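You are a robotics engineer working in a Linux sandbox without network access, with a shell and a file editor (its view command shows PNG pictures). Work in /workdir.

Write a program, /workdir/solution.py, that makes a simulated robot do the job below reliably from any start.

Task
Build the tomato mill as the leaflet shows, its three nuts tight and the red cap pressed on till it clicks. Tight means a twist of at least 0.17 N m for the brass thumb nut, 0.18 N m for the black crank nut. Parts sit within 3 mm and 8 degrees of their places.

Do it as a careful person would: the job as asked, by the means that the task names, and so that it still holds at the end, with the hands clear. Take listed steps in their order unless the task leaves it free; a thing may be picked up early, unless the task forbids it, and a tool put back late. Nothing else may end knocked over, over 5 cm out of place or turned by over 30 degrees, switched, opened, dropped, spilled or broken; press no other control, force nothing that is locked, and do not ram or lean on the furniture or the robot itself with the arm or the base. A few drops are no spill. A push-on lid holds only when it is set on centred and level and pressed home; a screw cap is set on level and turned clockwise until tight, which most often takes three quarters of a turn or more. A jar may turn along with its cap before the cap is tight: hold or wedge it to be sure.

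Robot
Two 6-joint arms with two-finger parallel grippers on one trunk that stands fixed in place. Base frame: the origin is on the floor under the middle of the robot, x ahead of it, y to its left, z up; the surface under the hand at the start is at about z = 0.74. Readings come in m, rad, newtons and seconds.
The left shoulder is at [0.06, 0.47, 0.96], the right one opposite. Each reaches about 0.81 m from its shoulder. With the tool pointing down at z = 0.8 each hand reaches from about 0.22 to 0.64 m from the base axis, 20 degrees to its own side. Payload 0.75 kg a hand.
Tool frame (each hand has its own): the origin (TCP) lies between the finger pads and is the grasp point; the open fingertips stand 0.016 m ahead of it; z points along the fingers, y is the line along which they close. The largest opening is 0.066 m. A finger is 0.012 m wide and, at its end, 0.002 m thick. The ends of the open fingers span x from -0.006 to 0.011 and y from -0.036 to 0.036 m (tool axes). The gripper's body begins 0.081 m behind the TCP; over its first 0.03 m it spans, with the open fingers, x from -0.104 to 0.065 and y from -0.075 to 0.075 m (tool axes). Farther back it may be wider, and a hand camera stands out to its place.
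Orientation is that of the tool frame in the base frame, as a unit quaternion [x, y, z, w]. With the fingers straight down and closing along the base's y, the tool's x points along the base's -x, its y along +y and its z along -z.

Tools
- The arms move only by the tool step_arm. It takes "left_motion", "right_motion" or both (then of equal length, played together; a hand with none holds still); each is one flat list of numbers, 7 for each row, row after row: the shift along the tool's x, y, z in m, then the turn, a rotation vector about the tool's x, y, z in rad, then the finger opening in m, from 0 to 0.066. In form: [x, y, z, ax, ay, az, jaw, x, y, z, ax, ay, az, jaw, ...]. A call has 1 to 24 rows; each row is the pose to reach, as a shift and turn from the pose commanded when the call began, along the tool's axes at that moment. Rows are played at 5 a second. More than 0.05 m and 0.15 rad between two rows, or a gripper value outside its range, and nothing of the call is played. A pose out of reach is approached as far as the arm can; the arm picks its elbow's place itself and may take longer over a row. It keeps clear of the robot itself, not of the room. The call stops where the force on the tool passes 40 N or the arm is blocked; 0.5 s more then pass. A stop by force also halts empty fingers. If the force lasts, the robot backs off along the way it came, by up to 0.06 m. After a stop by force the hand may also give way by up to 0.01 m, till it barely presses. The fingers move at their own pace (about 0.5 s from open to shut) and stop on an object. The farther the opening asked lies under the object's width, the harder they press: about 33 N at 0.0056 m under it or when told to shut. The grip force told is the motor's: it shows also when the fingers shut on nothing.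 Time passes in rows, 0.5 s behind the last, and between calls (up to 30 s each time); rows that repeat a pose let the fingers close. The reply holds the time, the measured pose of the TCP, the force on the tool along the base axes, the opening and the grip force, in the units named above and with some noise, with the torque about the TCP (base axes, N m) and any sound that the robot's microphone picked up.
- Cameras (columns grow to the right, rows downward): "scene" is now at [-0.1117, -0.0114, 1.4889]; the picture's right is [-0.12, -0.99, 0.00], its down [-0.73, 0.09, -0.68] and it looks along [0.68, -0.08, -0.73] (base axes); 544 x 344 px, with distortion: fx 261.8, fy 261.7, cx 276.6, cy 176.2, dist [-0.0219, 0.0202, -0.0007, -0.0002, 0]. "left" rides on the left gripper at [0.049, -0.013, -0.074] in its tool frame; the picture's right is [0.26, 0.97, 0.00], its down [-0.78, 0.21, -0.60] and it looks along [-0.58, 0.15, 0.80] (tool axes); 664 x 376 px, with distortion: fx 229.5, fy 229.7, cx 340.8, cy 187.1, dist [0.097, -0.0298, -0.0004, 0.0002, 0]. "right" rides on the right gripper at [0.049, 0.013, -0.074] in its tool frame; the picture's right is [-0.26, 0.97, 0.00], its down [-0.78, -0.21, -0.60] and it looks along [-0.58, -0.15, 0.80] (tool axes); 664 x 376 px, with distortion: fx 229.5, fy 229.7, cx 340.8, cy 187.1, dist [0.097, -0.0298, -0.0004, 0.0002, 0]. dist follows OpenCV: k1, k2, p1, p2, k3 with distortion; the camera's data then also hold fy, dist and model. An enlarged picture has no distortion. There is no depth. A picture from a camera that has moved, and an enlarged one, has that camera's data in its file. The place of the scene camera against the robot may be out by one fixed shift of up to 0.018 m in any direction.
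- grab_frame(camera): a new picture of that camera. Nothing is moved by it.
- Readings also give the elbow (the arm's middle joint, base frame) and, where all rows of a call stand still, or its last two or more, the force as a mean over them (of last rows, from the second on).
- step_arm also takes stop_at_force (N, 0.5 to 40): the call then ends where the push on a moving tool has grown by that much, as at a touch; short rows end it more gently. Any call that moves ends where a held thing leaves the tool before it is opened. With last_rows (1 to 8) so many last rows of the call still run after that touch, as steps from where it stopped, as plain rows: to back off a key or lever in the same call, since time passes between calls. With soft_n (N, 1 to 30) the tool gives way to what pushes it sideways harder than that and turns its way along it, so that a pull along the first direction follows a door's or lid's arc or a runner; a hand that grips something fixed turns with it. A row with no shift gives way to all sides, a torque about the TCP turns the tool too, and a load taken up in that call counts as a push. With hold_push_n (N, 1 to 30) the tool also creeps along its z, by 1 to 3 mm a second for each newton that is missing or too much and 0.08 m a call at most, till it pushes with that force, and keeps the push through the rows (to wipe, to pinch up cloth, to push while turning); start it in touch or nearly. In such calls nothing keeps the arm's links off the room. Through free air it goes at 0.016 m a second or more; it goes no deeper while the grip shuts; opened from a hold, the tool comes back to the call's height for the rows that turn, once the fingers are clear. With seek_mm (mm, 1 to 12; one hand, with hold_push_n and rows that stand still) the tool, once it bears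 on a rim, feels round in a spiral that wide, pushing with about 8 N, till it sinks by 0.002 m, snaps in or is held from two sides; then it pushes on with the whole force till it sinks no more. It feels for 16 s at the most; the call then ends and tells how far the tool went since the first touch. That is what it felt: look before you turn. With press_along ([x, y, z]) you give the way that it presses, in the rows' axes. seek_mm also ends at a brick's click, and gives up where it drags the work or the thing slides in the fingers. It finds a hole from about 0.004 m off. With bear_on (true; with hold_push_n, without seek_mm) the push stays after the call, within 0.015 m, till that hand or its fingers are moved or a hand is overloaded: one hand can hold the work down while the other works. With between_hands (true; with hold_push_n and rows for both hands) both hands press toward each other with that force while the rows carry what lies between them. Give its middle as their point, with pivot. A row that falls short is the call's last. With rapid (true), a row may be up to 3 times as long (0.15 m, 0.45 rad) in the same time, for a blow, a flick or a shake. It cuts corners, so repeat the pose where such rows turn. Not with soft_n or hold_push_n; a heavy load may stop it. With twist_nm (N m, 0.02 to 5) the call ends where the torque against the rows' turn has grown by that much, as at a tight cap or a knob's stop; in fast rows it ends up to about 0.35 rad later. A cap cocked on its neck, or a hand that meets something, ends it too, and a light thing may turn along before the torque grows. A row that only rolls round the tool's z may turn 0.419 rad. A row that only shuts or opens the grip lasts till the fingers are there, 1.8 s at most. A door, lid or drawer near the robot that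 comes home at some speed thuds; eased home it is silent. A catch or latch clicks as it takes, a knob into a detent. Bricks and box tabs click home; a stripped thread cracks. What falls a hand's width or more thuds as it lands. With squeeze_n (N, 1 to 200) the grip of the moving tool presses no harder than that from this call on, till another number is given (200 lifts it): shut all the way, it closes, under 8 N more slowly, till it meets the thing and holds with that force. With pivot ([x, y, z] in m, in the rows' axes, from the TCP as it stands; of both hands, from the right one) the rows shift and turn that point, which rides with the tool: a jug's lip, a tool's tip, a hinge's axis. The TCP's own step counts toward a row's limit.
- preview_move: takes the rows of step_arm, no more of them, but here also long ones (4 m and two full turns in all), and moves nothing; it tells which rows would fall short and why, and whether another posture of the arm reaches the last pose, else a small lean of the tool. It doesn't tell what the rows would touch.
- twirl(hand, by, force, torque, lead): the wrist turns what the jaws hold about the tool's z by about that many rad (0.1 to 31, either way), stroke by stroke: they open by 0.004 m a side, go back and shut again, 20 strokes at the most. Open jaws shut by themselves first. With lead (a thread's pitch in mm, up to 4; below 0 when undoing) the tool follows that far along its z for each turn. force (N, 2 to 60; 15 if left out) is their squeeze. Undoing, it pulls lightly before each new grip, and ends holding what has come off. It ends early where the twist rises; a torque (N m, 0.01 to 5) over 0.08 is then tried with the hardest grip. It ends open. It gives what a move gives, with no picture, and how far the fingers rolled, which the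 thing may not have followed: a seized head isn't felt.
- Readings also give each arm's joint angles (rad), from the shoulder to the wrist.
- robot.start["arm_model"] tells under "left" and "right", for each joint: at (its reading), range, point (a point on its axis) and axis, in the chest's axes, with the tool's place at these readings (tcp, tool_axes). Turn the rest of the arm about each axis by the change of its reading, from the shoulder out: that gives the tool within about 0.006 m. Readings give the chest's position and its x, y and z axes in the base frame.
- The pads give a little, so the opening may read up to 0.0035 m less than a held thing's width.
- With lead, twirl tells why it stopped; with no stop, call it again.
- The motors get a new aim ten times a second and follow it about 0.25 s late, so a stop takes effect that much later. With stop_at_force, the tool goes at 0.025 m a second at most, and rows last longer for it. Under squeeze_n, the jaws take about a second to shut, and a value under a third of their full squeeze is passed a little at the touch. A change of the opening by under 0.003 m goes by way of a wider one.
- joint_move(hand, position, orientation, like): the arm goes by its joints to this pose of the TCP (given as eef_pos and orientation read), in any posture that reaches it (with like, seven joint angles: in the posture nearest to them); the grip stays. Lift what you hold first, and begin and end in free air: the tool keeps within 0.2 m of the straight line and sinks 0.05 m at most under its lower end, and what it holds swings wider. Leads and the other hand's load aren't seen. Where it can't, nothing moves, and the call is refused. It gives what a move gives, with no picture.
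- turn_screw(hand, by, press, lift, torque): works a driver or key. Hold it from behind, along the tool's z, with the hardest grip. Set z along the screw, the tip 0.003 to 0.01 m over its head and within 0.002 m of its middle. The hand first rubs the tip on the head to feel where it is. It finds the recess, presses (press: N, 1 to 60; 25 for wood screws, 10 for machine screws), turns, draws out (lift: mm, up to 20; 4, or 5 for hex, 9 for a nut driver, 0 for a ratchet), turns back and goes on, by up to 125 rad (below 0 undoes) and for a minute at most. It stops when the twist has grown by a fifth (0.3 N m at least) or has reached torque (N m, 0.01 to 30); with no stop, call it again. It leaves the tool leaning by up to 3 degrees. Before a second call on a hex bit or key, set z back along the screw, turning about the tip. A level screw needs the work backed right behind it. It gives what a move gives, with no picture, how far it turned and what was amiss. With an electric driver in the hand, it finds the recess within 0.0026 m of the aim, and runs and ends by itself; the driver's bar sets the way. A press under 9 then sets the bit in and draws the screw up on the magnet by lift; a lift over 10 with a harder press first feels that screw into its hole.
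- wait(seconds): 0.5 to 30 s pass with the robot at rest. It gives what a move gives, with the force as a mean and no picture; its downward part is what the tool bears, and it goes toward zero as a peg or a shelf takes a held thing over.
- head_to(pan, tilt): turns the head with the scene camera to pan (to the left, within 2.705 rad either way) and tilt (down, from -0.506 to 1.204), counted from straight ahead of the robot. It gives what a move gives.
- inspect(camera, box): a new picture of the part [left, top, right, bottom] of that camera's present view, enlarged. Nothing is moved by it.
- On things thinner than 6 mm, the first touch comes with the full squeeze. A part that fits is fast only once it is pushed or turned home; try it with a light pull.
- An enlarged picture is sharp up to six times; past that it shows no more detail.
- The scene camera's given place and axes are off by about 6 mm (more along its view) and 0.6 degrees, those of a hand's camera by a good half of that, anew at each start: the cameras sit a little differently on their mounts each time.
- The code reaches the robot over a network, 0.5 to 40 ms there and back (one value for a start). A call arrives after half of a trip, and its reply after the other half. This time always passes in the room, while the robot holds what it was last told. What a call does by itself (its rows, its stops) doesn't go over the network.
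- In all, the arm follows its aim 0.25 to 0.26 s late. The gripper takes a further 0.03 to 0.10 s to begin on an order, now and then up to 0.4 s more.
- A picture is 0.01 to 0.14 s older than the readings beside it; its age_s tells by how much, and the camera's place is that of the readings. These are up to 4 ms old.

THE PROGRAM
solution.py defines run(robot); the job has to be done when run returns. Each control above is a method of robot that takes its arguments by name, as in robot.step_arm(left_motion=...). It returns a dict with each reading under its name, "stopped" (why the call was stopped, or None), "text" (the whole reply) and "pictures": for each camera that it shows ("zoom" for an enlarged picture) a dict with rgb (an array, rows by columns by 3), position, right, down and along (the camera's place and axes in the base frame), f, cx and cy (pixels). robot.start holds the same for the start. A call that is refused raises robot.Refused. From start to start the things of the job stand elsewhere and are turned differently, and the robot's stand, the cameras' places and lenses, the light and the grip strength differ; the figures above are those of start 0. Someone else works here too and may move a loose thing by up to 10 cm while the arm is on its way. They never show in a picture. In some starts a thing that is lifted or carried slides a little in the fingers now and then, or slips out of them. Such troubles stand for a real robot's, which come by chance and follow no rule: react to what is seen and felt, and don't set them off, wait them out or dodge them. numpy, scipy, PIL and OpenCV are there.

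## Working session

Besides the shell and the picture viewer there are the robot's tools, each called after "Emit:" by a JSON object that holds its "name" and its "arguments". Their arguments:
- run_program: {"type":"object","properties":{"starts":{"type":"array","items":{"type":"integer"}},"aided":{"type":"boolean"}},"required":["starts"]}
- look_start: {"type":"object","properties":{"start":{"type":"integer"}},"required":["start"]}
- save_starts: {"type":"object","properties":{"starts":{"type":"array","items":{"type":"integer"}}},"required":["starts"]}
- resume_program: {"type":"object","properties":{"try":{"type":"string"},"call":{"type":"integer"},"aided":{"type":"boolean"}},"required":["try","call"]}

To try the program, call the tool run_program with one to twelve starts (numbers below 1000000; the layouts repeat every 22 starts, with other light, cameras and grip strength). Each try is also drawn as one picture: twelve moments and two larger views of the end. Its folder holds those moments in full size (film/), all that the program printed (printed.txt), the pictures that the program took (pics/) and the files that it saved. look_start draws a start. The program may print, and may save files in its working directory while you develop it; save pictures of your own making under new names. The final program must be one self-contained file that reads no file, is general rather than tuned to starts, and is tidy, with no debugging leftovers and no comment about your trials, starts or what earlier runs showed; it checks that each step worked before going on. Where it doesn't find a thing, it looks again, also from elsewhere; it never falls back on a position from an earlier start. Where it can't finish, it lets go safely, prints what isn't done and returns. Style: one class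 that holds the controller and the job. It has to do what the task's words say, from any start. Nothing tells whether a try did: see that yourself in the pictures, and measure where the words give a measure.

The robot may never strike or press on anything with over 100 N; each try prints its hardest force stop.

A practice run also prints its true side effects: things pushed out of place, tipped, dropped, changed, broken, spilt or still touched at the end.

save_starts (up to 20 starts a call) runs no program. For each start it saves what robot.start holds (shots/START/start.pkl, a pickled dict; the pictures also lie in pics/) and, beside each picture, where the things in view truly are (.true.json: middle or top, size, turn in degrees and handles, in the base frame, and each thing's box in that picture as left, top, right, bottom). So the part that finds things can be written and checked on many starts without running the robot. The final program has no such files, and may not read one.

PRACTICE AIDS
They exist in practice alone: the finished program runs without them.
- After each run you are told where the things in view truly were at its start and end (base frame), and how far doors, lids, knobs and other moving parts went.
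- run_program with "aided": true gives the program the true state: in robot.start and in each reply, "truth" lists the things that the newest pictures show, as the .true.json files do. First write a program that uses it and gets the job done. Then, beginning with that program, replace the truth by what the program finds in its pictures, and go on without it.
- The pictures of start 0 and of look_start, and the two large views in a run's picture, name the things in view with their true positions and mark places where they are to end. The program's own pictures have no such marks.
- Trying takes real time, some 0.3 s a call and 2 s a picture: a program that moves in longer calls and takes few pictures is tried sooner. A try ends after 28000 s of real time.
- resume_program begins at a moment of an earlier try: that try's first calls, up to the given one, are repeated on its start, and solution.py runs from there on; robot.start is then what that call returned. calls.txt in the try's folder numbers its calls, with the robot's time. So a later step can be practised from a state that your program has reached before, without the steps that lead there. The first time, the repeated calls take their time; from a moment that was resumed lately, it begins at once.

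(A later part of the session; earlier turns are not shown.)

```bash
cd /workdir; cat src/b_shapes.py src/c_vision.py
```

```text
# ---------------------------------------------------------------- shapes (built in mm, kept in m)

STUD, PIN = 93.7, 58.1
Shape = namedtuple('Shape', 'curves flanks cones blocks', defaults=([], [], [], []))


def join(*pieces):
    return Shape(*(sum(field, []) for field in zip(*pieces)))


def curve(points, closed=False):
    P = np.array(points, float) * MM
    if closed:
        P = np.vstack([P, P[:1]])
    return Shape(curves=[(P, np.r_[0, np.cumsum(norm(np.diff(P, axis=0)))])])


def circle(r, z, x=0.0):
    a = np.linspace(0, 2 * np.pi, 96, endpoint=False)
    return curve(np.c_[x + r * np.cos(a), r * np.sin(a), np.full(96, z)], True)


def lathe(profile, x=0.0, rims=(), flanks=()):
    """A body of revolution; rims: corners that show as circles; flanks: stretches with an outline."""
    cones = [np.array([x, *a, *b]) * MM for a, b in zip(profile, profile[1:])]
    return join(Shape(cones=cones, flanks=[cones[i] for i in flanks]), *(circle(*profile[i], x) for i in rims))


def block(corners):
    planes = ConvexHull(np.array(corners, float) * MM).equations
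    return Shape(blocks=[np.unique(planes.round(7), axis=0)])


def at_height(outline, z):
    return np.c_[outline, np.full(len(outline), z)]


def prism(outline, z0, z1, foot=False, uprights=False):
    low, top = at_height(outline, z0), at_height(outline, z1)
    return join(block(np.vstack([low, top])), curve(top, True), *[curve(low, True)] * foot,
                *[curve(ends) for ends in zip(low, top)] * uprights)


def oblong(x0, x1, half):
    return np.array([(x1, half), (x0, half), (x0, -half), (x1, -half)], float)


def rounded(x0, x1, half, r):
    return np.array([corner + r * np.array([np.cos(a), np.sin(a)])
                     for i, corner in enumerate(oblong(x0 + r, x1 - r, half - r))
                     for a in np.linspace(0, np.pi / 2, 7) + i * np.pi / 2])


def post(x):
    return lathe([(7.4, 13), (7.4, 135.2), (3, 135.2), (3, 157), (2, 158), (0, 158)], x, (1, 4), (0, 2))


def tab(s):
    corners = np.array([(74, 11.9), (105.7, 11.9), (105.7, -11.9), (74, -11.9)]) * [s, 1]
    return join(block(np.vstack([at_height(corners, 63.3), at_height(corners, 65.8)])),
                curve(at_height(corners, 65.8)), circle(3.65, 65.8, STUD * s))


def blade(a):
    low = np.array([(12, 0, 0), (44.1, 0, 0)]) @ rot_z(a).T
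    top = at_height(oblong(12, 44.3, 0.9), 20.3) @ rot_z(a + 0.368).T
    return join(block(np.vstack([low, top])), curve(top[[1, 0, 3, 2]]), curve([low[1], (top[0] + top[3]) / 2]))


def nut(r, top, height, knurl):
    return lathe([(0, knurl), (r, knurl), (r, height - 1), (top, height), (3.05, height), (0, height)],
                 rims=(1, 3, 4), flanks=(1,))


def finger(s, opening):
    tip = np.array([(-1, 0.2, 16), (8.6, 0.2, 16), (8.6, 1.85, 16), (-1, 1.85, 16)])
    run = np.array([(-22.5, 6, -44), (20.8, 6, -44), (20.8, 27.8, -44), (-22.5, 27.8, -44)]) - tip
    bulge = np.array([(x, y, z) for x, z in ((21, -48), (28, -57), (30, -62), (29, -69), (20, -73)) for y in (0, 30)])
    body, bulge, edge = ((P + [0, opening / 2 / MM, 0]) * [1, s, 1] for P in (
        np.vstack([tip, tip + 1.4 * run]), bulge, np.vstack([tip[0] + 0.9 * run[0], tip[:3], tip[2] + 0.7 * run[2]])))
    return join(block(body), block(bulge), curve(edge))


def fingers(opening):
    return join(finger(1, opening), finger(-1, opening))


SHAPES = {
    'stand': join(prism(rounded(-114.3, 114.3, 59.3, 24.9), 0, 13), post(STUD), post(-STUD),
                  lathe([(43.3, 13), (41.2, 17.5), (37.6, 13)], rims=(0, 1, 2))),
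    'bowl': lathe([(0, 3.7), (32, 3.7), (48, 22), (57.4, 51.4), (61, 51.8), (52, 22), (33, 0)], rims=(1, 3, 4)),
    'hopper': join(tab(1), tab(-1),
                   lathe([(41.6, 0), (41.6, 2.9), (48.1, 2.9), (48.1, 10), (70.1, 65.8), (73.7, 65.8), (50.6, 10),
                          (50.6, 0), (41.6, 0)], rims=(1, 2, 4, 5), flanks=(5,))),
    'sieve': lathe([(46.9, 0), (46.9, 2.3), (8, 2.3), (8, 20), (3.6, 20), (0, 20)], rims=(1, 2, 3, 4), flanks=(2,)),
    'rotor': join(lathe([(0, 19), (12.6, 19), (12.6, 24), (5.4, 24), (5.4, 71.9), (0, 71.9)], 0, (2, 4), (1, 3)),
                  prism(oblong(-3.4, 3.4, 3.4), 71.9, 79.8, uprights=True),
                  lathe([(3, 79.8), (3, 91), (2, 92), (0, 92)], rims=(2,), flanks=(0,)),
                  *(blade(k * np.pi / 2) for k in range(4))),
    'bridge': join(prism(oblong(-105.7, 105.7, 11.9), 0, 9.2, foot=True, uprights=True),
                   circle(5.9, 9.5), circle(3.4, 9.5, STUD), circle(3.4, 9.5, -STUD)),
    'crank': join(prism(rounded(-11.5, 67.8, 10, 7.6), 0, 8.8, foot=True),
                  curve(at_height(oblong(-3.8, 3.8, 3.8), 8.8), True),
                  lathe([(4.43, 8.8), (4.43, 45.6), (3.1, 45.6), (3.1, 53.9), (2.1, 54.9), (0, 54.9)],
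                        PIN, (0, 1, 4), (0, 2))),
    'grip': lathe([(0, 0), (9.95, 0), (12.4, 9), (12.7, 18), (12.4, 27), (9.95, 36), (5.85, 36), (0, 36)],
                  rims=(1, 5, 6), flanks=(1, 2, 3, 4)),
    'brass': nut(12.43, 11.7, 13, 4.3),
    'black': nut(13.73, 13.5, 14, 4.5),
    'cap': lathe([(0, 0), (8.67, 0), (8.67, 12.85), (8, 14), (0, 14)], rims=(1, 2), flanks=(1,)),
}


def edges(shape, eye, spacing):
    """Points and tangents of a shape's edges and outlines, for an eye in the shape's frame."""
    curves = list(shape.curves)
    for x, r0, z0, r1, z1 in shape.flanks:
        cosine = (r0 + (r1 - r0) * (eye[2] - z0) / (z1 - z0)) / (np.hypot(eye[0] - x, eye[1]) + 1e-9)
        if abs(cosine) < 0.97:
            for a in np.arctan2(eye[1], eye[0] - x) + np.arccos(cosine) * np.array([1, -1]):
                ends = np.array([[x + r * np.cos(a), r * np.sin(a), z] for r, z in ((r0, z0), (r1, z1))])
                curves.append((ends, np.array([0, np.hypot(r1 - r0, z1 - z0)])))
    points, tangents = [], []
    for P, run in curves:
        count = max(int(run[-1] / spacing), 12 if len(P) > 40 else 1)
        at = (np.arange(count) + 0.5) * run[-1] / count
        i = np.searchsorted(run, at) - 1
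        tangents.append(unit(P[i + 1] - P[i]))
        points.append(P[i] + tangents[-1] * (at - run[i])[:, None])
    return np.vstack(points), np.vstack(tangents)


def hidden(shape, P, eye, slack):
    """Which of the points P the shape hides from the eye; a slack below 0 swells its blocks."""
    D = eye - P
    near = 0.8 * MM / norm(D)
    found = np.zeros(len(P), bool)
    with np.errstate(divide='ignore', invalid='ignore'):
        for x, r0, z0, r1, z1 in shape.cones:
            px, py = P[:, 0] - x, P[:, 1]
            if z0 == z1:
                t = (z0 - P[:, 2]) / D[:, 2]
                r = np.hypot(px + t * D[:, 0], py + t * D[:, 1])
                found |= (t > near) & (t < 1) & (r > min(r0, r1)) & (r < max(r0, r1))
                continue
            slope = (r1 - r0) / (z1 - z0)
            r, dr = r0 - 0.05 * MM + slope * (P[:, 2] - z0), slope * D[:, 2]
            a = D[:, 0] ** 2 + D[:, 1] ** 2 - dr ** 2
            b = px * D[:, 0] + py * D[:, 1] - r * dr
            root = np.sqrt(b * b - a * (px * px + py * py - r * r))
            for t in ((-b - root) / a, (-b + root) / a):
                z = P[:, 2] + t * D[:, 2]
                found |= (t > near) & (t < 1) & (z > min(z0, z1)) & (z < max(z0, z1))
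        for planes in shape.blocks:
            rate = D @ planes[:, :3].T
            t = -(P @ planes[:, :3].T + planes[:, 3] + slack) / rate
            enter, leave = np.where(rate < 0, t, 0).max(axis=1), np.where(rate >= 0, t, 1).min(axis=1)
            found |= np.maximum(enter, 0) < np.minimum(leave, 1)
    return found


def distance(shape, P):
    """How far the points P, in the shape's frame, lie from its surface."""
    least = np.full(len(P), np.inf)
    for x, r0, z0, r1, z1 in shape.cones:
        r, z, dr, dz = np.hypot(P[:, 0] - x, P[:, 1]) - r0, P[:, 2] - z0, r1 - r0, z1 - z0
        t = np.clip((r * dr + z * dz) / (dr * dr + dz * dz), 0, 1)
        least = np.minimum(least, np.hypot(r - t * dr, z - t * dz))
    for planes in shape.blocks:
        least = np.minimum(least, (P @ planes[:, :3].T + planes[:, 3]).max(axis=1))
    return least


# ---------------------------------------------------------------- pictures
# A body is a pair of a shape and its pose. Screens are bodies that only hide others.

def make_picture(rgb, f, centre, eye):
    """An undistorted picture; eye is the camera's pose in the frame that bodies are given in."""
    log = np.log(cv2.GaussianBlur(rgb.astype(np.float32), (0, 0), 0.8) + 14)
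    grey = log.mean(axis=2, keepdims=True)
    return SimpleNamespace(rgb=rgb, f=f, centre=np.array(centre), eye=eye, size=np.array(rgb.shape[1::-1]),
                           image=grey + 2.0 * cv2.GaussianBlur(log - grey, (0, 0), 0.7), half=None, field=None)


def halved(picture):
    if picture.half is None:
        picture.half = make_picture(cv2.pyrDown(picture.rgb), picture.f / 2, picture.centre / 2, None)
    picture.half.eye = picture.eye
    return picture.half


def project(picture, P):
    C = apply(inv(picture.eye), P)
    return picture.centre + picture.f * C[..., :2] / np.maximum(C[..., 2:], 1e-4), C[..., 2]


def on_plane(picture, uv, z):
    """Where the rays through the pixels uv meet the level plane at height z."""
    ray = ((np.asarray(uv) - picture.centre) / picture.f) @ picture.eye[:3, :2].T + picture.eye[:3, 2]
    return picture.eye[:3, 3] + ray * (z - picture.eye[2, 3]) / np.minimum(ray[..., 2:], -1e-3)


def outline(picture, bodies, screens=(), pixels=5.0, margin=3):
    """The bodies' visible edge points: in space, in the picture, and their normals there."""
    eye, found = picture.eye[:3, 3], []
    for shape, T in bodies:
        local = apply(inv(T), eye)
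        depth = max(0.05, min(norm(P[0] - local) for P, _ in shape.curves))
        P, tangent = edges(shape, local, pixels * depth / picture.f)
        found.append((apply(T, P), tangent @ T[:3, :3].T))
    P, tangent = (np.vstack(x) for x in zip(*found))
    uv, depth = project(picture, P)
    along = (project(picture, P + 1e-4 * tangent)[0] - uv) * depth[:, None] / (1e-4 * picture.f)
    keep = (depth > 0.02) & np.all((uv > margin) & (uv < picture.size - 1 - margin), axis=1) & (norm(along) > 0.25)
    for group, slack in ((bodies, 0.2 * MM), (screens, -1.0 * MM)):
        for shape, T in group:
            if keep.any():
                keep[keep] = ~hidden(shape, apply(inv(T), P[keep]), apply(inv(T), eye), slack)
    return P[keep], uv[keep], unit(along[keep])[:, ::-1] * [1, -1]


def steps_across(picture, uv, normal, reach=7):
    """Strength and sub-pixel offset of the picture's edges along each normal."""
    s = np.arange(-reach - 2, reach + 3)
    line, side = uv[:, None] + s[:, None] * normal[:, None], (normal[:, ::-1] * [1, -1])[:, None]
    profile = sum(cv2.remap(picture.image, (line + k * side).astype(np.float32), None, cv2.INTER_LINEAR,
                            borderMode=cv2.BORDER_REPLICATE) for k in (-1.5, 0, 1.5)) / 3
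    slope = norm(profile[:, 2:] - profile[:, :-2])
    a, b, c = slope[:, :-2], slope[:, 1:-1], slope[:, 2:]
    peak, strength = (b > a) & (b >= c), np.maximum(b - 0.035, 0)
    offset = s[2:-2] + np.where(peak, 0.5 * (a - c) / np.minimum(a - 2 * b + c, -1e-9), 0)
    return np.where(peak, strength / (strength + 0.1), 0), offset


Fit = namedtuple('Fit', 'move information share count')


def fit(pictures, bodies, pivot, prior, screens=(), reaches=(6, 4, 3, 2), start=np.zeros(6)):
    """Moves the bodies as one, about the pivot, till their edges meet those of the pictures.

    prior is the covariance of the move. share tells how many of the count edge points were met."""
    move, stiffness = np.array(start, float), np.linalg.inv(prior)
    for reach in reaches:
        moved, terms = [(shape, nudged(T, move, pivot)) for shape, T in bodies], []
        scale = 2 ** max(0, int(np.ceil(np.log2(reach / 6))))
        for picture in pictures:
            for _ in range(scale.bit_length() - 1):
                picture = halved(picture)
            P, uv, normal = outline(picture, moved, screens)
            if len(P) >= 4:
                C = apply(inv(picture.eye), P)
                slope = np.c_[normal, -(normal * C[:, :2]).sum(1) / C[:, 2]] * (picture.f / C[:, 2:])
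                slope = slope @ picture.eye[:3, :3].T
                terms.append((np.c_[slope, np.cross(P - pivot - move[:3], slope)], *steps_across(picture, uv, normal)))
        if not terms:
            if scale > 1:
                continue
            return Fit(np.zeros(6), np.zeros((6, 6)), 0.0, 0)
        J, strength, offset = (np.vstack(x) for x in zip(*terms))
        step, each = np.zeros(6), np.arange(len(J))
        for width in reach / scale * np.array([1.0, 0.8, 0.6, 0.5, 0.5]):
            miss = offset - (J @ step)[:, None]
            score = strength * np.exp(-0.5 * (miss / width) ** 2)
            best = each, score.argmax(axis=1)
            weight = score[best] / (1 + (miss[best] / width) ** 2)
            information = J.T @ (J * weight[:, None])
            step = np.linalg.solve(information + stiffness, J.T @ (weight * offset[best]) - stiffness @ move)
        move = np.r_[move[:3] + step[:3], rotvec(rot(step[3:]) @ rot(move[3:]))]
    return Fit(move, information, float(np.mean((np.abs(miss[best]) < 1.2) & (strength[best] > 0.2))), len(J))


def directions(picture):
    """The picture's edge directions as doubled angles, saturating with contrast."""
    if picture.field is None:
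        gx, gy = (cv2.Sobel(picture.image, cv2.CV_32F, i, 1 - i, scale=0.25) for i in (1, 0))
        xx, yy, xy = (gx * gx).sum(2), (gy * gy).sum(2), (gx * gy).sum(2)
        picture.field = cv2.GaussianBlur(np.dstack([xx - yy, 2 * xy]) / (xx + yy + 0.15 ** 2)[..., None], (0, 0), 1.0)
    return picture.field


def doubled(normal):
    return np.c_[normal[:, 0] ** 2 - normal[:, 1] ** 2, 2 * normal[:, 0] * normal[:, 1]]


def agreement(picture, bodies, screens=()):
    """How well the picture's edges run along the bodies' outline, from -1 to 1."""
    _, uv, normal = outline(picture, bodies, screens, pixels=2.5)
    u, v = np.round(uv).astype(int).T
    return float((directions(picture)[v, u] * doubled(normal)).sum() / max(len(uv), 8))


def slide(picture, bodies, reach, screens=(), count=3):
    """The best scores and shifts, in pixels and within reach, of the bodies' outline over the picture."""
    uv, scale = outline(picture, bodies, margin=-reach)[1], 1
    while len(uv) and np.ptp(uv, axis=0).max() / scale > 130 and scale < 4:
        picture, scale = halved(picture), 2 * scale
    reach = int(reach / scale) + 1
    _, uv, normal = outline(picture, bodies, screens, pixels=2.5, margin=-reach // 2)
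    if len(uv) < 4:
        return []
    cell, pad = np.round(uv).astype(int), 2 * reach + 2
    low = cell.min(axis=0)
    template = np.zeros((*(np.ptp(cell, axis=0) + 1)[::-1], 2), np.float32)
    np.add.at(template, (cell[:, 1] - low[1], cell[:, 0] - low[0]), doubled(normal) / len(uv))
    u, v = low + pad - reach
    window = np.pad(directions(picture), ((pad, pad), (pad, pad), (0, 0)))[
        v:v + template.shape[0] + 2 * reach, u:u + template.shape[1] + 2 * reach]
    score = cv2.matchTemplate(window, template, cv2.TM_CCORR)
    v, u = np.nonzero(score >= cv2.dilate(score, np.ones((5, 5), np.uint8)))
    return [(score[v[i], u[i]], (np.array([u[i], v[i]]) - reach) * scale) for i in np.argsort(-score[v, u])[:count]]


def match(picture, bodies, pivot, prior, screens=(), count=3):
    """Like fit, but first searches the picture as far as the prior allows."""
    uv, depth = project(picture, pivot)
    gain = np.c_[np.eye(2), -(uv - picture.centre) / picture.f] @ picture.eye[:3, :3].T * picture.f / max(depth, 0.02)
    blur = gain @ prior[:3, :3] @ gain.T + np.eye(2)
    reach = min(3.0 * np.sqrt(np.linalg.eigvalsh(blur)[1]), 150)
    starts = [np.zeros(2)] + [by for _, by in slide(picture, bodies, int(reach), screens, count)] * bool(reach > 5)
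    fits = [fit([picture], bodies, pivot, prior, screens, (5, 4, 3, 2, 2),
                prior[:, :3] @ gain.T @ np.linalg.solve(blur, by)) for by in starts]
    return max(fits, key=lambda found: found.share - 0.003 * found.move @ np.linalg.solve(prior, found.move))
```

```bash
cd /workdir; cat src/d_grasps.py src/e_tables.py src/f_find.py
```

```text
# ---------------------------------------------------------------- grasps

# pose: the tool in the part's frame; final: good enough to mount the part with, not just to move it.
Grasp = namedtuple('Grasp', 'pose width opening tilt final cost')
Transfer = namedtuple('Transfer', 'cost hand grasp turn')
TILTS = (0.0, 0.15, 0.3, 0.45, 0.6, 0.7, 0.8, 0.9, 1.0, -0.2)
EASY_MARGINS = np.array([0.2, 0.2, 0.45, 0.5, 0.53, 0.6, 0.2, 0.2, 0.3, 0.5, 0.15, 0.6])
STAND_OFF, LIFT = 0.055, 0.04


def pinch(point, azimuth, tilt, lean=0.0, depth=6.0, floor=1.5):
    """The tool's pose with its pads on a point (mm) at depth behind the tips, and the tips above floor."""
    R = rot_z(azimuth) @ rot_x(lean) @ rot_y(np.pi - tilt)
    p = np.array(point, float) - R @ [np.clip(8 * abs(tilt), 0, 3), 0, 16 - depth]
    lowest = min((p + R @ [x, 0, 16])[2] for x in (-1, 8.6))
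    return pose(R, (p + max(0.0, floor - lowest) * Z) * MM)


def grasps(kind):
    """The ways to take a part that stands upright."""
    found = []

    def add(point, width, azimuths=(0.0,), steepest=0.8, room=18, cost=0.0, **how):
        for azimuth, tilt in product(azimuths, TILTS):
            found.append(Grasp(pinch(rot_z(azimuth) @ point if 'lean' in how else point, azimuth, tilt, **how),
                               width * MM, (width + room) * MM, tilt, abs(tilt) <= steepest, cost + 1.5 * tilt ** 2))

    if kind == 'bowl':
        for s in (1, -1):
            add((0, 56.5 * s, 43), 4, room=26, lean=-0.29 * s, depth=8)
    elif kind == 'hopper':
        for s, azimuth in product((1, -1), (-0.6, -0.3, 0.0, 0.3, 0.6)):
            add((0, 68.2 * s, 56), 3, [azimuth], room=26, cost=azimuth ** 2, lean=-0.38 * s, depth=9)
    elif kind == 'sieve':
        add((0, 0, 13), 16, steepest=0.3, depth=7, floor=5)
    elif kind == 'rotor':
        add((0, 0, 60), 10.8, np.arange(6) * np.pi / 12, depth=9)
    elif kind == 'bridge':
        for x in (-40, 0, 25, 60):
            add((x, 0, 5), 24, cost=((x - 25) / 60) ** 2, depth=4)
        for lean in (-0.12, 0.12):
            add((0, 0, 7), 24, steepest=-1, cost=2.0, lean=lean, depth=4)
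    elif kind == 'crank':
        add((24, 0, 5), 20, [np.pi], depth=4)
        add((28, 0, 5), 20, [0.0], cost=0.5, depth=4)
        add((PIN, 0, 32), 8.9, np.arange(24) * np.pi / 12, cost=2.0, depth=8)
    elif kind == 'grip':
        add((0, 0, 21), 25, depth=8)
    elif kind == 'cap':
        add((0, 0, 8), 17.3, steepest=0.45, floor=2.5)
    else:
        add((0, 0, 8.8), 24.9 if kind == 'brass' else 27.5, steepest=0, floor=2.5)
    return found


def finger_balls():
    """Balls (x, y, z, radius in mm) that fill one finger, counted from its pad."""
    balls = []
    for t, count in ((0.025, 3), (0.12, 3), (0.24, 3), (0.38, 3), (0.56, 3), (0.8, 3), (1.1, 2), (1.4, 2)):
        r = 0.8 + 10.1 * t
        balls += [(x, 1.0 + 15.9 * t, 16 - 60 * t, r) for x in np.linspace(r - 1 - 21.5 * t, 8.6 + 12.2 * t - r, count)]
    return np.array(balls)


FINGER_BALLS = finger_balls() * MM
BODY_BALLS = np.array([(x, y, -97, 16) for x in (-21, 6) for y in np.linspace(-61, 61, 7)]
                      + [(x, 0, z, 26) for x in (-42, -62, -82) for z in (-102, -130)]
                      + [(46, y, z, 23) for y in (-16, 16) for z in (-90, -112)]
                      + [(0, 0, z, 42) for z in (-135, -165, -200)]) * MM
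DECK = block([(x, y, z) for x in (-300, 175) for y in (-700, 700) for z in (0, 833)])


def nimbleness(radius):
    """The gaps round the fingertips' small balls count for more: they are led more closely."""
    return np.clip(6 * MM / radius, 1, 5)


def part_balls(shape):
    points = edges(shape, np.array([9.0, 0, 0]), 0.014)[0]
    return np.c_[points, np.full(len(points), 6 * MM)]


def posture_cost(q):
    """Grows as an arm stretches, folds, or nears a joint's limit or the wrist's singularity."""
    margins = np.concatenate([q - JOINT_LOW, JOINT_HIGH - q], axis=-1)
    cost = 2.0 * np.sum(np.clip(1 - margins / EASY_MARGINS, 0, 1) ** 2, axis=-1)
    return np.where(np.all(margins > 0.06, axis=-1), cost + 0.15 * q[..., 3] ** 2 + 0.03 * q[..., 5] ** 2, np.inf)


def spine(kind, T):
    """The ends of the line along a part's footprint; the footprint lies within half_width of it."""
    kind = KINDS[kind]
    return [(T @ [kind.middle + s * (kind.radius - kind.half_width), 0, 0, 1])[..., :2] for s in (1, -1)]


def middle_of(kind, T):
    return apply(T, [KINDS[kind].middle, 0, KINDS[kind].height / 2])


def girth(kind):
    return np.hypot(KINDS[kind].radius, KINDS[kind].height / 2)


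def spins(period):
    """Turns about z in steps of period, or all round if that is 0."""
    return np.array([spin(a) for a in np.arange(0, 2 * np.pi - 1e-6, period or np.pi / 12)])


# ---------------------------------------------------------------- what is known beforehand

PARTS = {'stand': 'stand', 'bowl': 'bowl', 'hopper': 'hopper', 'sieve': 'sieve', 'rotor': 'rotor',
         'bridge': 'bridge', 'first brass nut': 'brass', 'second brass nut': 'brass', 'crank': 'crank',
         'black nut': 'black', 'grip': 'grip', 'cap': 'cap'}

# turn: the angle after which a part looks the same again, 0 for a round one; weight in N.
Kind = namedtuple('Kind', 'radius half_width height middle turn weight colour')
KINDS = {
    'stand': Kind(0.122, 0.068, 0.158, 0.0, np.pi, 0.0, 'green'),
    'bowl': Kind(0.061, 0.061, 0.052, 0.0, 0.0, 2.0, 'red'),
    'hopper': Kind(0.107, 0.074, 0.066, 0.0, np.pi, 2.0, 'grey'),
    'sieve': Kind(0.047, 0.047, 0.020, 0.0, 0.0, 0.7, 'grey'),
    'rotor': Kind(0.045, 0.045, 0.092, 0.0, np.pi / 2, 0.8, 'grey'),
    'bridge': Kind(0.107, 0.014, 0.010, 0.0, np.pi, 1.0, 'green'),
    'crank': Kind(0.041, 0.011, 0.055, 0.028, 2 * np.pi, 0.5, 'green'),
    'grip': Kind(0.013, 0.013, 0.036, 0.0, 0.0, 0.1, 'brown'),
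    'brass': Kind(0.013, 0.013, 0.013, 0.0, 0.0, 0.2, 'yellow'),
    'black': Kind(0.014, 0.014, 0.014, 0.0, 0.0, 0.1, 'black'),
    'cap': Kind(0.009, 0.009, 0.014, 0.0, 0.0, 0.05, 'red'),
}

# Ranges of redness, blueness and brightness, as logarithms against the table's wood.
COLOURS = {
    'green': ((-9, -0.25), (-9, 9), (-9, 9)),
    'red': ((0.36, 9), (-0.05, 9), (-9, 9)),
    'yellow': ((-0.1, 0.4), (-9, -0.38), (-9, 9)),
    'grey': ((-0.25, -0.02), (0.09, 9), (-0.9, 0.15)),
    'brown': ((0.1, 0.6), (-0.4, 0.2), (-9, -0.85)),
    'black': ((-0.25, 0.08), (0.05, 9), (-9, -0.65)),
    'white': ((-0.25, -0.04), (0.12, 9), (-0.35, 9)),
}
TABLE_AREA = np.array([[0.19, -0.72], [0.76, 0.68]])

# An arm's errors: joint offsets, joint flex per N m, shifts of its base and its tip, and a local rest.
ERROR_GROUPS = (6, 12, 15, 18)
ARM_DOUBT = np.diag(np.r_[np.radians([1, 1, 1, 2.5, 2.5, 2.5]), np.radians([0, 0.15, 0.3, 0.6, 0.6, 0]), [2 * MM] * 6,
                          [1.0 * MM] * 3, np.radians([0.18] * 3)] ** 2)
POSTURE_SCALE = np.array([1.0, 1.0, 1.0, 0.7, 0.7, 0.4])
HEAD_DOUBT = spread(10, 10, 10, 0.7, 0.7, 0.7)

# How far beyond a joint's reading its aim must lie: per N m of load, at rest, and against the friction.
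DRIVE = np.array([[-4, 0, 5], [-3, 0, 11], [-3, 0, 8], [-10, 0, 3], [-10, 0, 4], [-20, 0, 5]]) * 1e-3
DRIVE_DOUBT = np.array([[0, 1, 2], [1, 3, 3], [1, 3, 3], [3, 1, 2], [3, 2, 2], [0, 1, 2]]) * 1e-3
DRIVE_DRIFT = np.diag([0, 0.3e-3, 0.2e-3]) ** 2
DRIVE_NOISE = np.array([1.0, 1.2, 1.2, 3.0, 3.0, 2.0]) * 1e-3
FINE = np.array([0.3 * MM, 0.3 * MM, 0.6 * MM, 0.007, 0.007, 0.006])

# Where the right hand looks over the table from (the left one mirrors it): place, tilt, roll, lean.
SURVEY = [((0.28, -0.40, 1.03), 0.35, -0.4, 0.3), ((0.50, -0.36, 1.06), 0.1, -1.9, 0.0),
          ((0.56, -0.21, 1.08), 0.5, -2.6, 0.0), ((0.40, -0.20, 1.04), -0.1, -0.6, -0.4),
          ((0.32, -0.08, 1.04), 0.05, 0.9, 0.0), ((0.46, -0.04, 1.07), 0.5, 2.3, 0.2),
          ((0.34, -0.24, 1.06), 0.1, 0.3, 0.3)]
PARKED = np.array([-0.05, -0.55, 2.1, 0.0, 1.55, 0.0])


SHAPE_DOUBT = spread(0.2, 0.2, 0.3, 0.2, 0.2, 0.2)
HELD_DOUBTS = [spread(0.7, 0.4, 0.5, 0.4, 0.6, 0.4), spread(2, 0.6, 2, 3, 5, 2), spread(6, 1, 6, 8, 15, 5)]
PADS = np.array([0, 0, 9 * MM])
LEAST_SHARE, LEAST_SCORE = 0.5, 0.35
RAISED = np.array([0, -0.08, 1.46, 0, 1.6, 0])

# Where each part goes, in mm: the part that it is placed by, and its place on that one; how far above that
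# place it first meets something, how far above it is clear of the mill, and the points that have to mate.
Seat = namedtuple('Seat', 'support place entry clear points')
CENTRE, HOLES = [(0, 0, 0)], np.array([(STUD, 0, 0), (-STUD, 0, 0)])
SEATS = {
    'bowl': Seat('stand', (0, 0, 13), 5, 50, CENTRE),
    'hopper': Seat('stand', (0, 0, 71.9), 22.8, 60, HOLES + (0, 0, 63.3)),
    'sieve': Seat('hopper', (0, 0, 2.9), 9, 85, CENTRE),
    'rotor': Seat('sieve', (0, 0, 2.3), 18, 85, CENTRE),
    'bridge': Seat('stand', (0, 0, 137.7), 20.3, 55, HOLES),
    'first brass nut': Seat('stand', (STUD, 0, 147.3), 10.7, 35, CENTRE),
    'second brass nut': Seat('stand', (-STUD, 0, 147.3), 10.7, 35, CENTRE),
    'crank': Seat('rotor', (0, 0, 71.9), 20.1, 45, CENTRE),
    'black nut': Seat('rotor', (0, 0, 80.7), 11.3, 35, CENTRE),
    'grip': Seat('crank', (PIN, 0, 8.8), 46.1, 65, CENTRE),
    'cap': Seat('crank', (PIN, 0, 45.6), 9.3, 30, CENTRE),
}


def built_place(name):
    """Where a part belongs in the stand's frame, with the crank along its x."""
    return np.array(SEATS[name].place) * MM + built_place(SEATS[name].support) if name in SEATS else np.zeros(3)


def workability(sites):
    """The reach that is to spare, for one or many poses of the stand.

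    Each nut needs one arm straight above it, and the other arm has to get at the crank."""
    ranges = np.array([[norm((sites @ [x * MM, 0, 0, 1])[..., :2] - shoulder(hand)[:2]) for hand in SIDE]
                       for x in (0, STUD, -STUD)])
    return np.minimum(0.552 - ranges.min(axis=1).max(axis=0), 0.70 - ranges[0].max(axis=0))


# ---------------------------------------------------------------- finding things on the table

def ground(picture, stride=1):
    """The point of the table's plane behind each pixel."""
    v, u = np.indices(picture.size[::-1])[:, ::stride, ::stride]
    return on_plane(picture, np.dstack([u, v]), TABLE)


def over_table(P):
    return np.all((P[..., :2] > TABLE_AREA[0]) & (P[..., :2] < TABLE_AREA[1]), axis=-1)


def covered(picture, bodies):
    """The pixels in and right beside the bodies."""
    P = ground(picture, 3)
    mask = np.zeros(P.shape[:2], bool)
    for shape, T in bodies:
        mask |= hidden(shape, apply(inv(T), P.reshape(-1, 3) - MM * Z), apply(inv(T), picture.eye[:3, 3]),
                       -MM).reshape(mask.shape)
    mask = cv2.dilate(mask.astype(np.uint8), np.ones((3, 3), np.uint8))
    return cv2.resize(mask, None, fx=3, fy=3, interpolation=cv2.INTER_NEAREST)[:picture.size[1], :picture.size[0]] > 0


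def sort_colours(picture):
    """Gives a picture a mask for each colour, and one of the table's pixels that nothing known explains."""
    picture.unexplained = over_table(ground(picture)) & ~covered(picture, picture.screens)
    log = np.log(cv2.GaussianBlur(picture.rgb.astype(np.float32), (0, 0), 1.0) + 8)
    log -= np.median(log[picture.unexplained], axis=0) if picture.unexplained.any() else 0
    tints = (log[..., 0] - log[..., 1], log[..., 2] - log[..., 1], log[..., 1])
    picture.colours = {name: np.all([(low < tint) & (tint < high) for tint, (low, high) in zip(tints, ranges)], axis=0)
                       for name, ranges in COLOURS.items()}


def patches(pictures, kind):
    """Places where a part's colour gathers, the strongest first."""
    found = []
    for picture in pictures:
        scale = picture.f / project(picture, on_plane(picture, picture.size / 2, TABLE))[1]
        mask = (picture.colours[kind.colour] & picture.unexplained).astype(np.float32)
        width = max(1.5, 0.22 * kind.radius * scale)
        density, around = (cv2.GaussianBlur(cv2.pyrDown(mask), (0, 0), k * width) for k in (1, 2.5))
        density -= around * (2.0 if kind.radius < 0.02 else 0.0)
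        for v, u in np.argwhere((density > 0.025) & (density >= cv2.dilate(density, np.ones((5, 5), np.uint8)))):
            uv = 2.0 * np.array([u, v])
            room = min(*uv, *(picture.size - uv)) / (kind.radius * scale + 10)
            found.append((density[v, u] * min(room, 1), picture, on_plane(picture, uv, TABLE + 0.015)))
    return sorted(found, key=lambda patch: -patch[0])


def sweep(picture, shape, kind, point, rest):
    """The best pose near a point, and its score, for a part that lies on the table in the given way."""
    period = kind.turn if rest[2, 2] > 0.99 else 2 * np.pi
    best = 0.0, None
    reach = int((0.6 * kind.radius + 0.5 * min(kind.height, 0.05) + 0.006) * picture.f / project(picture, point)[1])
    for yaw in np.arange(0, period, 0.12 if kind.radius > 0.1 else 0.2) if period else [0.0]:
        T = shift([*point[:2], TABLE]) @ spin(yaw) @ rest @ shift(-kind.middle * X)
        for score, by in slide(picture, [(shape, T)], min(reach, 120), picture.screens, 1):
            if score > best[0]:
                middle = np.r_[point[:2], TABLE + kind.height / 3]
                best = score, shift(on_plane(picture, project(picture, middle)[0] + by, middle[2]) - middle) @ T
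    return best


def spot(pictures, name, rest=np.eye(4)):
    """Looks for a kind of part in colour-sorted pictures; gives its pose, the picture and a score, or None."""
    shape, kind = SHAPES[name], KINDS[name]
    tried, best = [], None
    for _, picture, point in patches(pictures, kind):
        if len(tried) == 10 or any(norm(point - other) < 0.4 * kind.radius + 0.004 for other in tried):
            continue
        tried.append(point)
        T = sweep(picture, shape, kind, point, rest)[1]
        if T is None:
            continue
        for prior in spread(8, 8, 0.3, 0.3, 0.3, 6), spread(3, 3, 0.3, 0.3, 0.3, 3):
            T = max((nudged(T, np.r_[0, 0, 0, 0, 0, a]) for a in np.arange(-16, 17) * 0.035 if kind.turn or not a),
                    key=lambda turned: agreement(picture, [(shape, turned)], picture.screens))
            T = nudged(T, match(picture, [(shape, T)], T[:3, 3], prior, picture.screens, 1).move)
        score = agreement(picture, [(shape, T)], picture.screens)
        whole = len(outline(picture, [(shape, T)], margin=-1000)[0])
        score *= min(1.0, 1.3 * len(outline(picture, [(shape, T)], picture.screens)[0]) / max(whole, 1))
        if best is None or score > best[2]:
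            best = T, picture, score
        if score > 0.5:
            break
    return best


def leaflet_block(picture):
    """The standing leaflet as an obstacle: a slab behind the lower edge of the white patch at the back."""
    P = ground(picture)
    white = picture.colours['white'] & (P[..., 0] > 0.62) & (P[..., 0] < 1.1) & (np.abs(P[..., 1]) < 0.75)
    white = cv2.morphologyEx(white.astype(np.uint8), cv2.MORPH_CLOSE, np.ones((5, 5), np.uint8))
    count, labels, stats, _ = cv2.connectedComponentsWithStats(cv2.morphologyEx(white, cv2.MORPH_OPEN, np.ones((7, 7))))
    ends = np.array([[0.71, -0.7], [0.71, 0.7]])
    if count > 1:
        sheet = labels == 1 + stats[1:, cv2.CC_STAT_AREA].argmax()
        hull = cv2.convexHull(P[sheet][:, :2].astype(np.float32))[:, 0]
        hull = cv2.approxPolyDP(hull, 0.012, True)[:, 0]
        sides = [np.array(side) for side in zip(hull, np.roll(hull, 1, axis=0)) if abs(side[0][1] - side[1][1]) > 0.2]
        ends = min(sides, key=lambda side: side[:, 0].mean(), default=ends)
    along = unit(ends[1] - ends[0])
    ends = ends + np.outer([-0.02, 0.02], along)
    corners = np.vstack([ends - [0.005, 0], ends + [0.1, 0]]) / MM
    return block(np.vstack([at_height(corners, TABLE / MM), at_height(corners, TABLE / MM + 280)]))
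```

```bash
cd /workdir; cat src/g_class.py src/h_look.py
```

```text
# ---------------------------------------------------------------- the controller and the job

class Trouble(Exception):
    """A step did not go as it should."""


class Moved(Trouble):
    """A part is not where it was thought to be."""


class MillBuilder:
    """Drives the arms, keeps the estimate of the scene, and builds the mill step by step."""

    def __init__(self, robot):
        self.robot = robot
        self.covariance = np.zeros((0, 0))
        self.head = SimpleNamespace(error=np.zeros(6), slot=self.new_slot(HEAD_DOUBT))
        self.arms = {hand: SimpleNamespace(
            q=None, aim=None, jaw=OPEN, opening=OPEN, force=None, held=None, mount=camera_mount(hand),
            error=np.zeros(len(ARM_DOUBT)), slot=self.new_slot(ARM_DOUBT), looked_from=np.zeros(6),
            drive=DRIVE.copy(), drive_doubt=np.array([np.diag(row ** 2) for row in DRIVE_DOUBT]))
            for hand in SIDE}
        self.parts = {name: SimpleNamespace(
            name=name, kind=kind, shape=SHAPES[kind], pose=None, mounted=False, visited=[], slot=self.new_slot(np.eye(6)))
            for name, kind in PARTS.items()}
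        self.furniture = [DECK]
        self.lenses = robot.start['pictures']
        self.read(robot.start)
        for arm in self.arms.values():
            arm.aim = arm.q

    # ------------------------------------------------------------ the estimate

    def new_slot(self, doubt):
        first = len(self.covariance)
        self.covariance = np.pad(self.covariance, (0, len(doubt)))
        self.covariance[first:, first:] = doubt
        return slice(first, first + len(doubt))

    def forget(self, slot, doubt):
        self.covariance[slot], self.covariance[:, slot] = 0, 0
        self.covariance[slot, slot] = doubt

    def read(self, reply):
        """Takes in a reply's readings; the tool's pose is told more finely than the joint angles."""
        weights = np.array([6, 6, 6, 1, 1, 1.0])
        for hand, arm in self.arms.items():
            q = np.delete(np.array(reply[hand + '_joint angles']), 2)
            told = pose(Rotation.from_quat(reply[hand + '_orientation']).as_matrix(), reply[hand + '_eef_pos'])
            J = jacobian(hand, q) * weights[:, None]
            arm.q = q + np.linalg.solve(J.T @ J + np.eye(6), J.T @ (weights * twist(forward(hand, q), told)))
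            arm.opening, arm.force = reply[hand + '_opening'], np.array(reply[hand + '_contact_force'])
        return reply

    def loads(self, hand, q, push=np.zeros(3)):
        held = self.arms[hand].held
        return joint_loads(hand, q, -push - (KINDS[held.part.kind].weight * Z if held else 0))

    def tool(self, hand, q=None):
        """The true pose of the tool at the joint readings q, or as it stands."""
        arm = self.arms[hand]
        q = arm.q if q is None else q
        offsets, flex, base, tip, local = np.split(arm.error, ERROR_GROUPS)
        return nudged(shift(base) @ forward(hand, q + offsets + flex * self.loads(hand, q)) @ shift(tip), local)

    def joints(self, hand, T):
        """The joint readings at which the tool truly has the pose T; None if it cannot get there."""
        offsets, flex, base, tip, local = np.split(self.arms[hand].error, ERROR_GROUPS)
        true = inverse(hand, shift(-base) @ nudged(T, -local) @ shift(-tip))
        if np.isnan(true).any():
            return None
        q = true - offsets - flex * self.loads(hand, true - offsets)
        q = true - offsets - flex * self.loads(hand, q)
        q[5] = wrap(q[5])
        return q if np.all((q > JOINT_LOW) & (q < JOINT_HIGH)) else None

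    def snap(self, camera, point=None, radius=None):
        """A picture, of the whole view or enlarged about a point of the room."""
        native = self.lenses[camera]
        size = np.array(native['rgb'].shape[1::-1])
        middle, half = size / 2, size / 2
        if point is not None:
            seen = apply(inv(self.head.pose if camera == 'scene' else self.tool(camera) @ self.arms[camera].mount),
                         point)
            depth = max(seen[2], 0.03)
            slope = np.clip(seen[:2] / depth, -1.4, 1.4)
            slope *= 1 + native['dist'][0] * (slope @ slope) + native['dist'][1] * (slope @ slope) ** 2
            half = size / size[1] * np.clip(native['f'] * radius / depth, size[1] / 12, size[1] / 2)
            middle = np.clip(native['f'] * slope + [native['cx'], native['cy']], half, size - half)
        box = [int(round(value)) for value in (*(middle - half), *(middle + half))]
        shot = self.robot.inspect(camera=camera, box=box)['pictures']['zoom']
        picture = make_picture(shot['rgb'], shot['f'], (shot['cx'], shot['cy']), None)
        picture.camera = camera
        if camera == 'scene':
            axes = Rotation.from_matrix(np.c_[shot['right'], shot['down'], shot['along']]).as_matrix()
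            self.head.pose = picture.told = pose(axes, shot['position'])
        else:
            picture.q, picture.opening = self.arms[camera].q, self.arms[camera].opening
        return self.placed(picture)

    def placed(self, picture):
        """Gives a picture its camera's pose and its screens as they are estimated now."""
        if picture.camera == 'scene':
            picture.eye, picture.screens = nudged(picture.told, self.head.error), []
        else:
            arm, picture.tool = self.arms[picture.camera], self.tool(picture.camera, picture.q)
            picture.eye = picture.tool @ arm.mount
            picture.screens = [(fingers(picture.opening), picture.tool)]
            if arm.held:
                picture.screens.append((arm.held.part.shape, picture.tool @ arm.held.pose))
        return picture

    def sensitivity(self, picture, pivot, part=None):
        """How each error of the estimate moves a part, about the pivot, against a picture's camera."""
        H = np.zeros((6, len(self.covariance)))
        if part:
            H[:, part.slot] = lever(part.pose[:3, 3], pivot)
        if picture.camera == 'scene':
            H[:, self.head.slot] = -lever(picture.eye[:3, 3], pivot)
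            return H
        arm, T = self.arms[picture.camera], picture.tool
        # What the model of the arm leaves unexplained holds only near the posture in which it was seen.
        local = slice(arm.slot.stop - 6, arm.slot.stop)
        kept = np.exp(-norm((picture.q - arm.looked_from) * POSTURE_SCALE))
        arm.looked_from = picture.q
        arm.error[-6:] *= kept
        self.covariance[local] *= kept
        self.covariance[:, local] *= kept
        self.covariance[local, local] += (1 - kept ** 2) * ARM_DOUBT[-6:, -6:]
        self.placed(picture)
        J = jacobian(picture.camera, picture.q + arm.error[:6])
        columns = np.c_[J, J * self.loads(picture.camera, picture.q), np.eye(6, 3), np.eye(6, 3) @ T[:3, :3], np.eye(6)]
        H[:, arm.slot] = -lever(T[:3, 3], pivot) @ columns
        return H

    def absorb(self, H, prior, found):
        """The Kalman update for a fit that was made with this prior."""
        gain = self.covariance @ H.T @ np.linalg.inv(prior)
        self.covariance -= gain @ (prior - np.linalg.inv(np.linalg.inv(prior) + found.information)) @ gain.T
        self.covariance = (self.covariance + self.covariance.T) / 2
        change = gain @ found.move
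        for owner in (self.head, *self.arms.values()):
            owner.error += change[owner.slot]
        for part in self.lying():
            part.pose = nudged(part.pose, change[part.slot])

    def lying(self):
        """The parts whose place is known and that no hand holds."""
        return [part for part in self.parts.values() if part.pose is not None]

    # ------------------------------------------------------------ looking

    def middle(self, part):
        return middle_of(part.kind, part.pose)

    def screens_for(self, picture, part):
        """The picture's screens and the parts that may stand between its camera and this part."""
        eye, found = picture.eye[:3, 3], list(picture.screens)
        for other in self.lying():
            gap = gap_to_line(self.middle(other), eye, self.middle(part))
            if other is not part and gap < girth(part.kind) + girth(other.kind):
                found.append((other.shape, other.pose))
        return found

    def observe(self, picture, part):
        """Measures a part in a picture and refines the estimate; None if too little of it can show."""
        pivot = self.middle(part)
        H = self.sensitivity(picture, pivot, part)
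        bodies, screens = [(part.shape, part.pose)], self.screens_for(picture, part)
        shown = len(outline(picture, bodies, screens)[0])
        if shown < max(10, 0.25 * len(outline(picture, bodies, margin=-2000)[0])) and shown < 60:
            return None
        prior = H @ self.covariance @ H.T + SHAPE_DOUBT
        found = match(picture, bodies, pivot, prior, screens)
        good = found.share > LEAST_SHARE and found.move @ np.linalg.solve(prior, found.move) < 30
        if good:
            self.absorb(H, prior, found)
        return good

    def observe_all(self, picture):
        for part in sorted(self.lying(), key=lambda part: -KINDS[part.kind].radius):
            self.observe(picture, part)

    def lock_on(self, picture):
        """Matches all parts as one, for a camera whose place is known only roughly."""
        pivot = on_plane(picture, picture.centre, TABLE)
        H = self.sensitivity(picture, pivot)
        prior, bodies = H @ self.covariance @ H.T + HEAD_DOUBT, [(part.shape, part.pose) for part in self.lying()]
        eye, fits = picture.eye, []
        for roll in (-0.09, -0.045, 0, 0.045, 0.09):
            turn = np.r_[0, 0, 0, roll * eye[:3, 2]]
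            for score, by in slide(picture, [(shape, nudged(T, turn, pivot)) for shape, T in bodies], 90,
                                   picture.screens, 2):
                fits.append((score, turn + np.r_[eye[:3, :2] @ by * norm(pivot - eye[:3, 3]) / picture.f, 0, 0, 0]))
        fits = [fit([picture], bodies, pivot, prior, picture.screens, (20, 12, 8, 6, 4, 3), start)
                for _, start in sorted(fits, key=lambda pair: -pair[0])[:5]]
        found = max(fits, key=lambda found: found.share * found.count ** 0.3, default=None)
        if found and found.share > 0.3:
            blunt = np.linalg.inv(np.linalg.inv(found.information) + spread(3, 3, 3, 0.7, 0.7, 0.7))
            self.absorb(H, prior, found._replace(information=blunt))
            return True
        return False

    def find_mount(self, hand, pictures):
        """Measures where a hand's camera sits against its fingers."""
        mount, bodies = camera_mount(hand), [(fingers(pictures[0].opening), np.eye(4))]
        for picture in pictures:
            picture.eye = mount
        prior, pivot = spread(3, 3, 3, 0.3, 0.3, 0.3), mount[:3, 3]
        starts = [np.r_[mount[:3, :3] @ np.r_[by * 0.09 / picture.f, depth], 0, 0, 0]
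                  for picture in pictures[:3] for _, by in slide(picture, bodies, 25, count=1)
                  for depth in (-0.005, 0, 0.005)]
        best = max((fit(pictures, bodies, pivot, prior, (), (8, 6, 4, 3, 2), start) for start in starts),
                   key=lambda found: found.share)
        self.arms[hand].mount = inv(nudged(np.eye(4), best.move, pivot)) @ mount
        return best.share

    def tie(self, part, support, doubt):
        """Lets a part share the errors of the part that it sits on."""
        A = lever(support.pose[:3, 3], part.pose[:3, 3])
        self.covariance[part.slot] = A @ self.covariance[support.slot]
        self.covariance[:, part.slot] = self.covariance[:, support.slot] @ A.T
        self.covariance[part.slot, part.slot] += doubt

    def lay(self, part, T, doubt):
        """Notes that a part stands on the table at about the pose T, give or take doubt (mm)."""
        part.pose = pose(rot_z(heading(T[:3, 0])), [*T[:2, 3], TABLE])
        self.forget(part.slot, spread(doubt, doubt, 0.2, 0.1, 0.1, min(doubt, 4) if KINDS[part.kind].turn else 0.1))

    def scan_table(self):
        """Enlarged head pictures that cover the table, sorted by colour, with the known parts struck out."""
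        self.read(self.robot.head_to(pan=0.0, tilt=0.87))
        pictures = [self.snap('scene', np.array([0.47, y, TABLE]), 0.22) for y in (0.36, 0.0, -0.38)]
        for picture in pictures:
            picture.screens = [(part.shape, part.pose) for part in self.lying()]
            sort_colours(picture)
        return pictures

    def discover(self, part, pictures):
        """Searches colour-sorted pictures for a part and takes it into the estimate."""
        found = spot(pictures, part.kind)
        if found is None or found[2] < LEAST_SCORE:
            return False
        self.lay(part, found[0], 30)
        for picture in pictures:
            picture.unexplained &= ~covered(picture, [(part.shape, part.pose)])
        H = self.sensitivity(found[1], self.middle(part), part)
        self.absorb(H, H @ self.covariance @ H.T + SHAPE_DOUBT,
                    Fit(np.zeros(6), np.linalg.inv(spread(3, 3, 3, 2, 2, 2)), 1, 1))
        return True

    def survey(self):
        """Finds the parts with the head, then learns both arms' errors by looking at them from all over."""
        for hand in SIDE:
            self.follow(hand, [self.arms[hand].q, PARKED])
        tiles = self.scan_table()
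        for part in sorted(self.parts.values(), key=lambda part: -KINDS[part.kind].radius):
            self.discover(part, tiles)
        whole, pictures = self.snap('scene'), []
        for hand, arm in self.arms.items():
            seen = []
            for place, *angles in SURVEY:
                self.follow(hand, [arm.q, self.joints(hand, pointing(hand, place * np.array([1, SIDE[hand], 1]), *angles))])
                seen.append(self.snap(hand))
            self.follow(hand, [arm.q, PARKED])
            self.find_mount(hand, seen)
            locked = 0
            for picture in (seen[i] for i in (6, 3, 4, 5, 2, 1, 0)):
                locked += locked < 3 and self.lock_on(self.placed(picture))
                if locked:
                    self.observe_all(picture)
            pictures += seen
            self.loosen(hand)
        # A second pass, from the first one's result, is free of its errors of linearisation.
        for arm in self.arms.values():
            self.forget(arm.slot, np.diag(np.diag(ARM_DOUBT) * np.r_[[0.1] * 6, [1] * 18]))
        for part in self.lying():
            self.lay(part, part.pose, 3)
        for picture in pictures:
            self.observe_all(picture)
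        sort_colours(self.placed(whole))
        self.furniture.append(leaflet_block(whole))

    def look_at(self, hand, part, margin=0.012):
        """Measures a part in an enlarged picture of a hand's camera."""
        return self.observe(self.snap(hand, self.middle(part), girth(part.kind) + margin), part)

    def measure_held(self, hand, picture):
        """Measures how the part sits in the fingers; False if it does not show there."""
        arm, fits = self.arms[hand], []
        view = SimpleNamespace(**{**vars(picture), 'eye': arm.mount})
        body, screens = (arm.held.part.shape, arm.held.pose), [(fingers(picture.opening), np.eye(4))]
        for prior in HELD_DOUBTS:
            fits.append(match(view, [body], PADS, prior, screens))
            if len(fits) > 1 and fits[-1].share > 0.75:
                break
        best = max(enumerate(fits), key=lambda pair: pair[1].share - 0.04 * pair[0])[1]
        if best.share > LEAST_SHARE:
            arm.held.pose = nudged(arm.held.pose, best.move, PADS)
        return best.share > LEAST_SHARE
```

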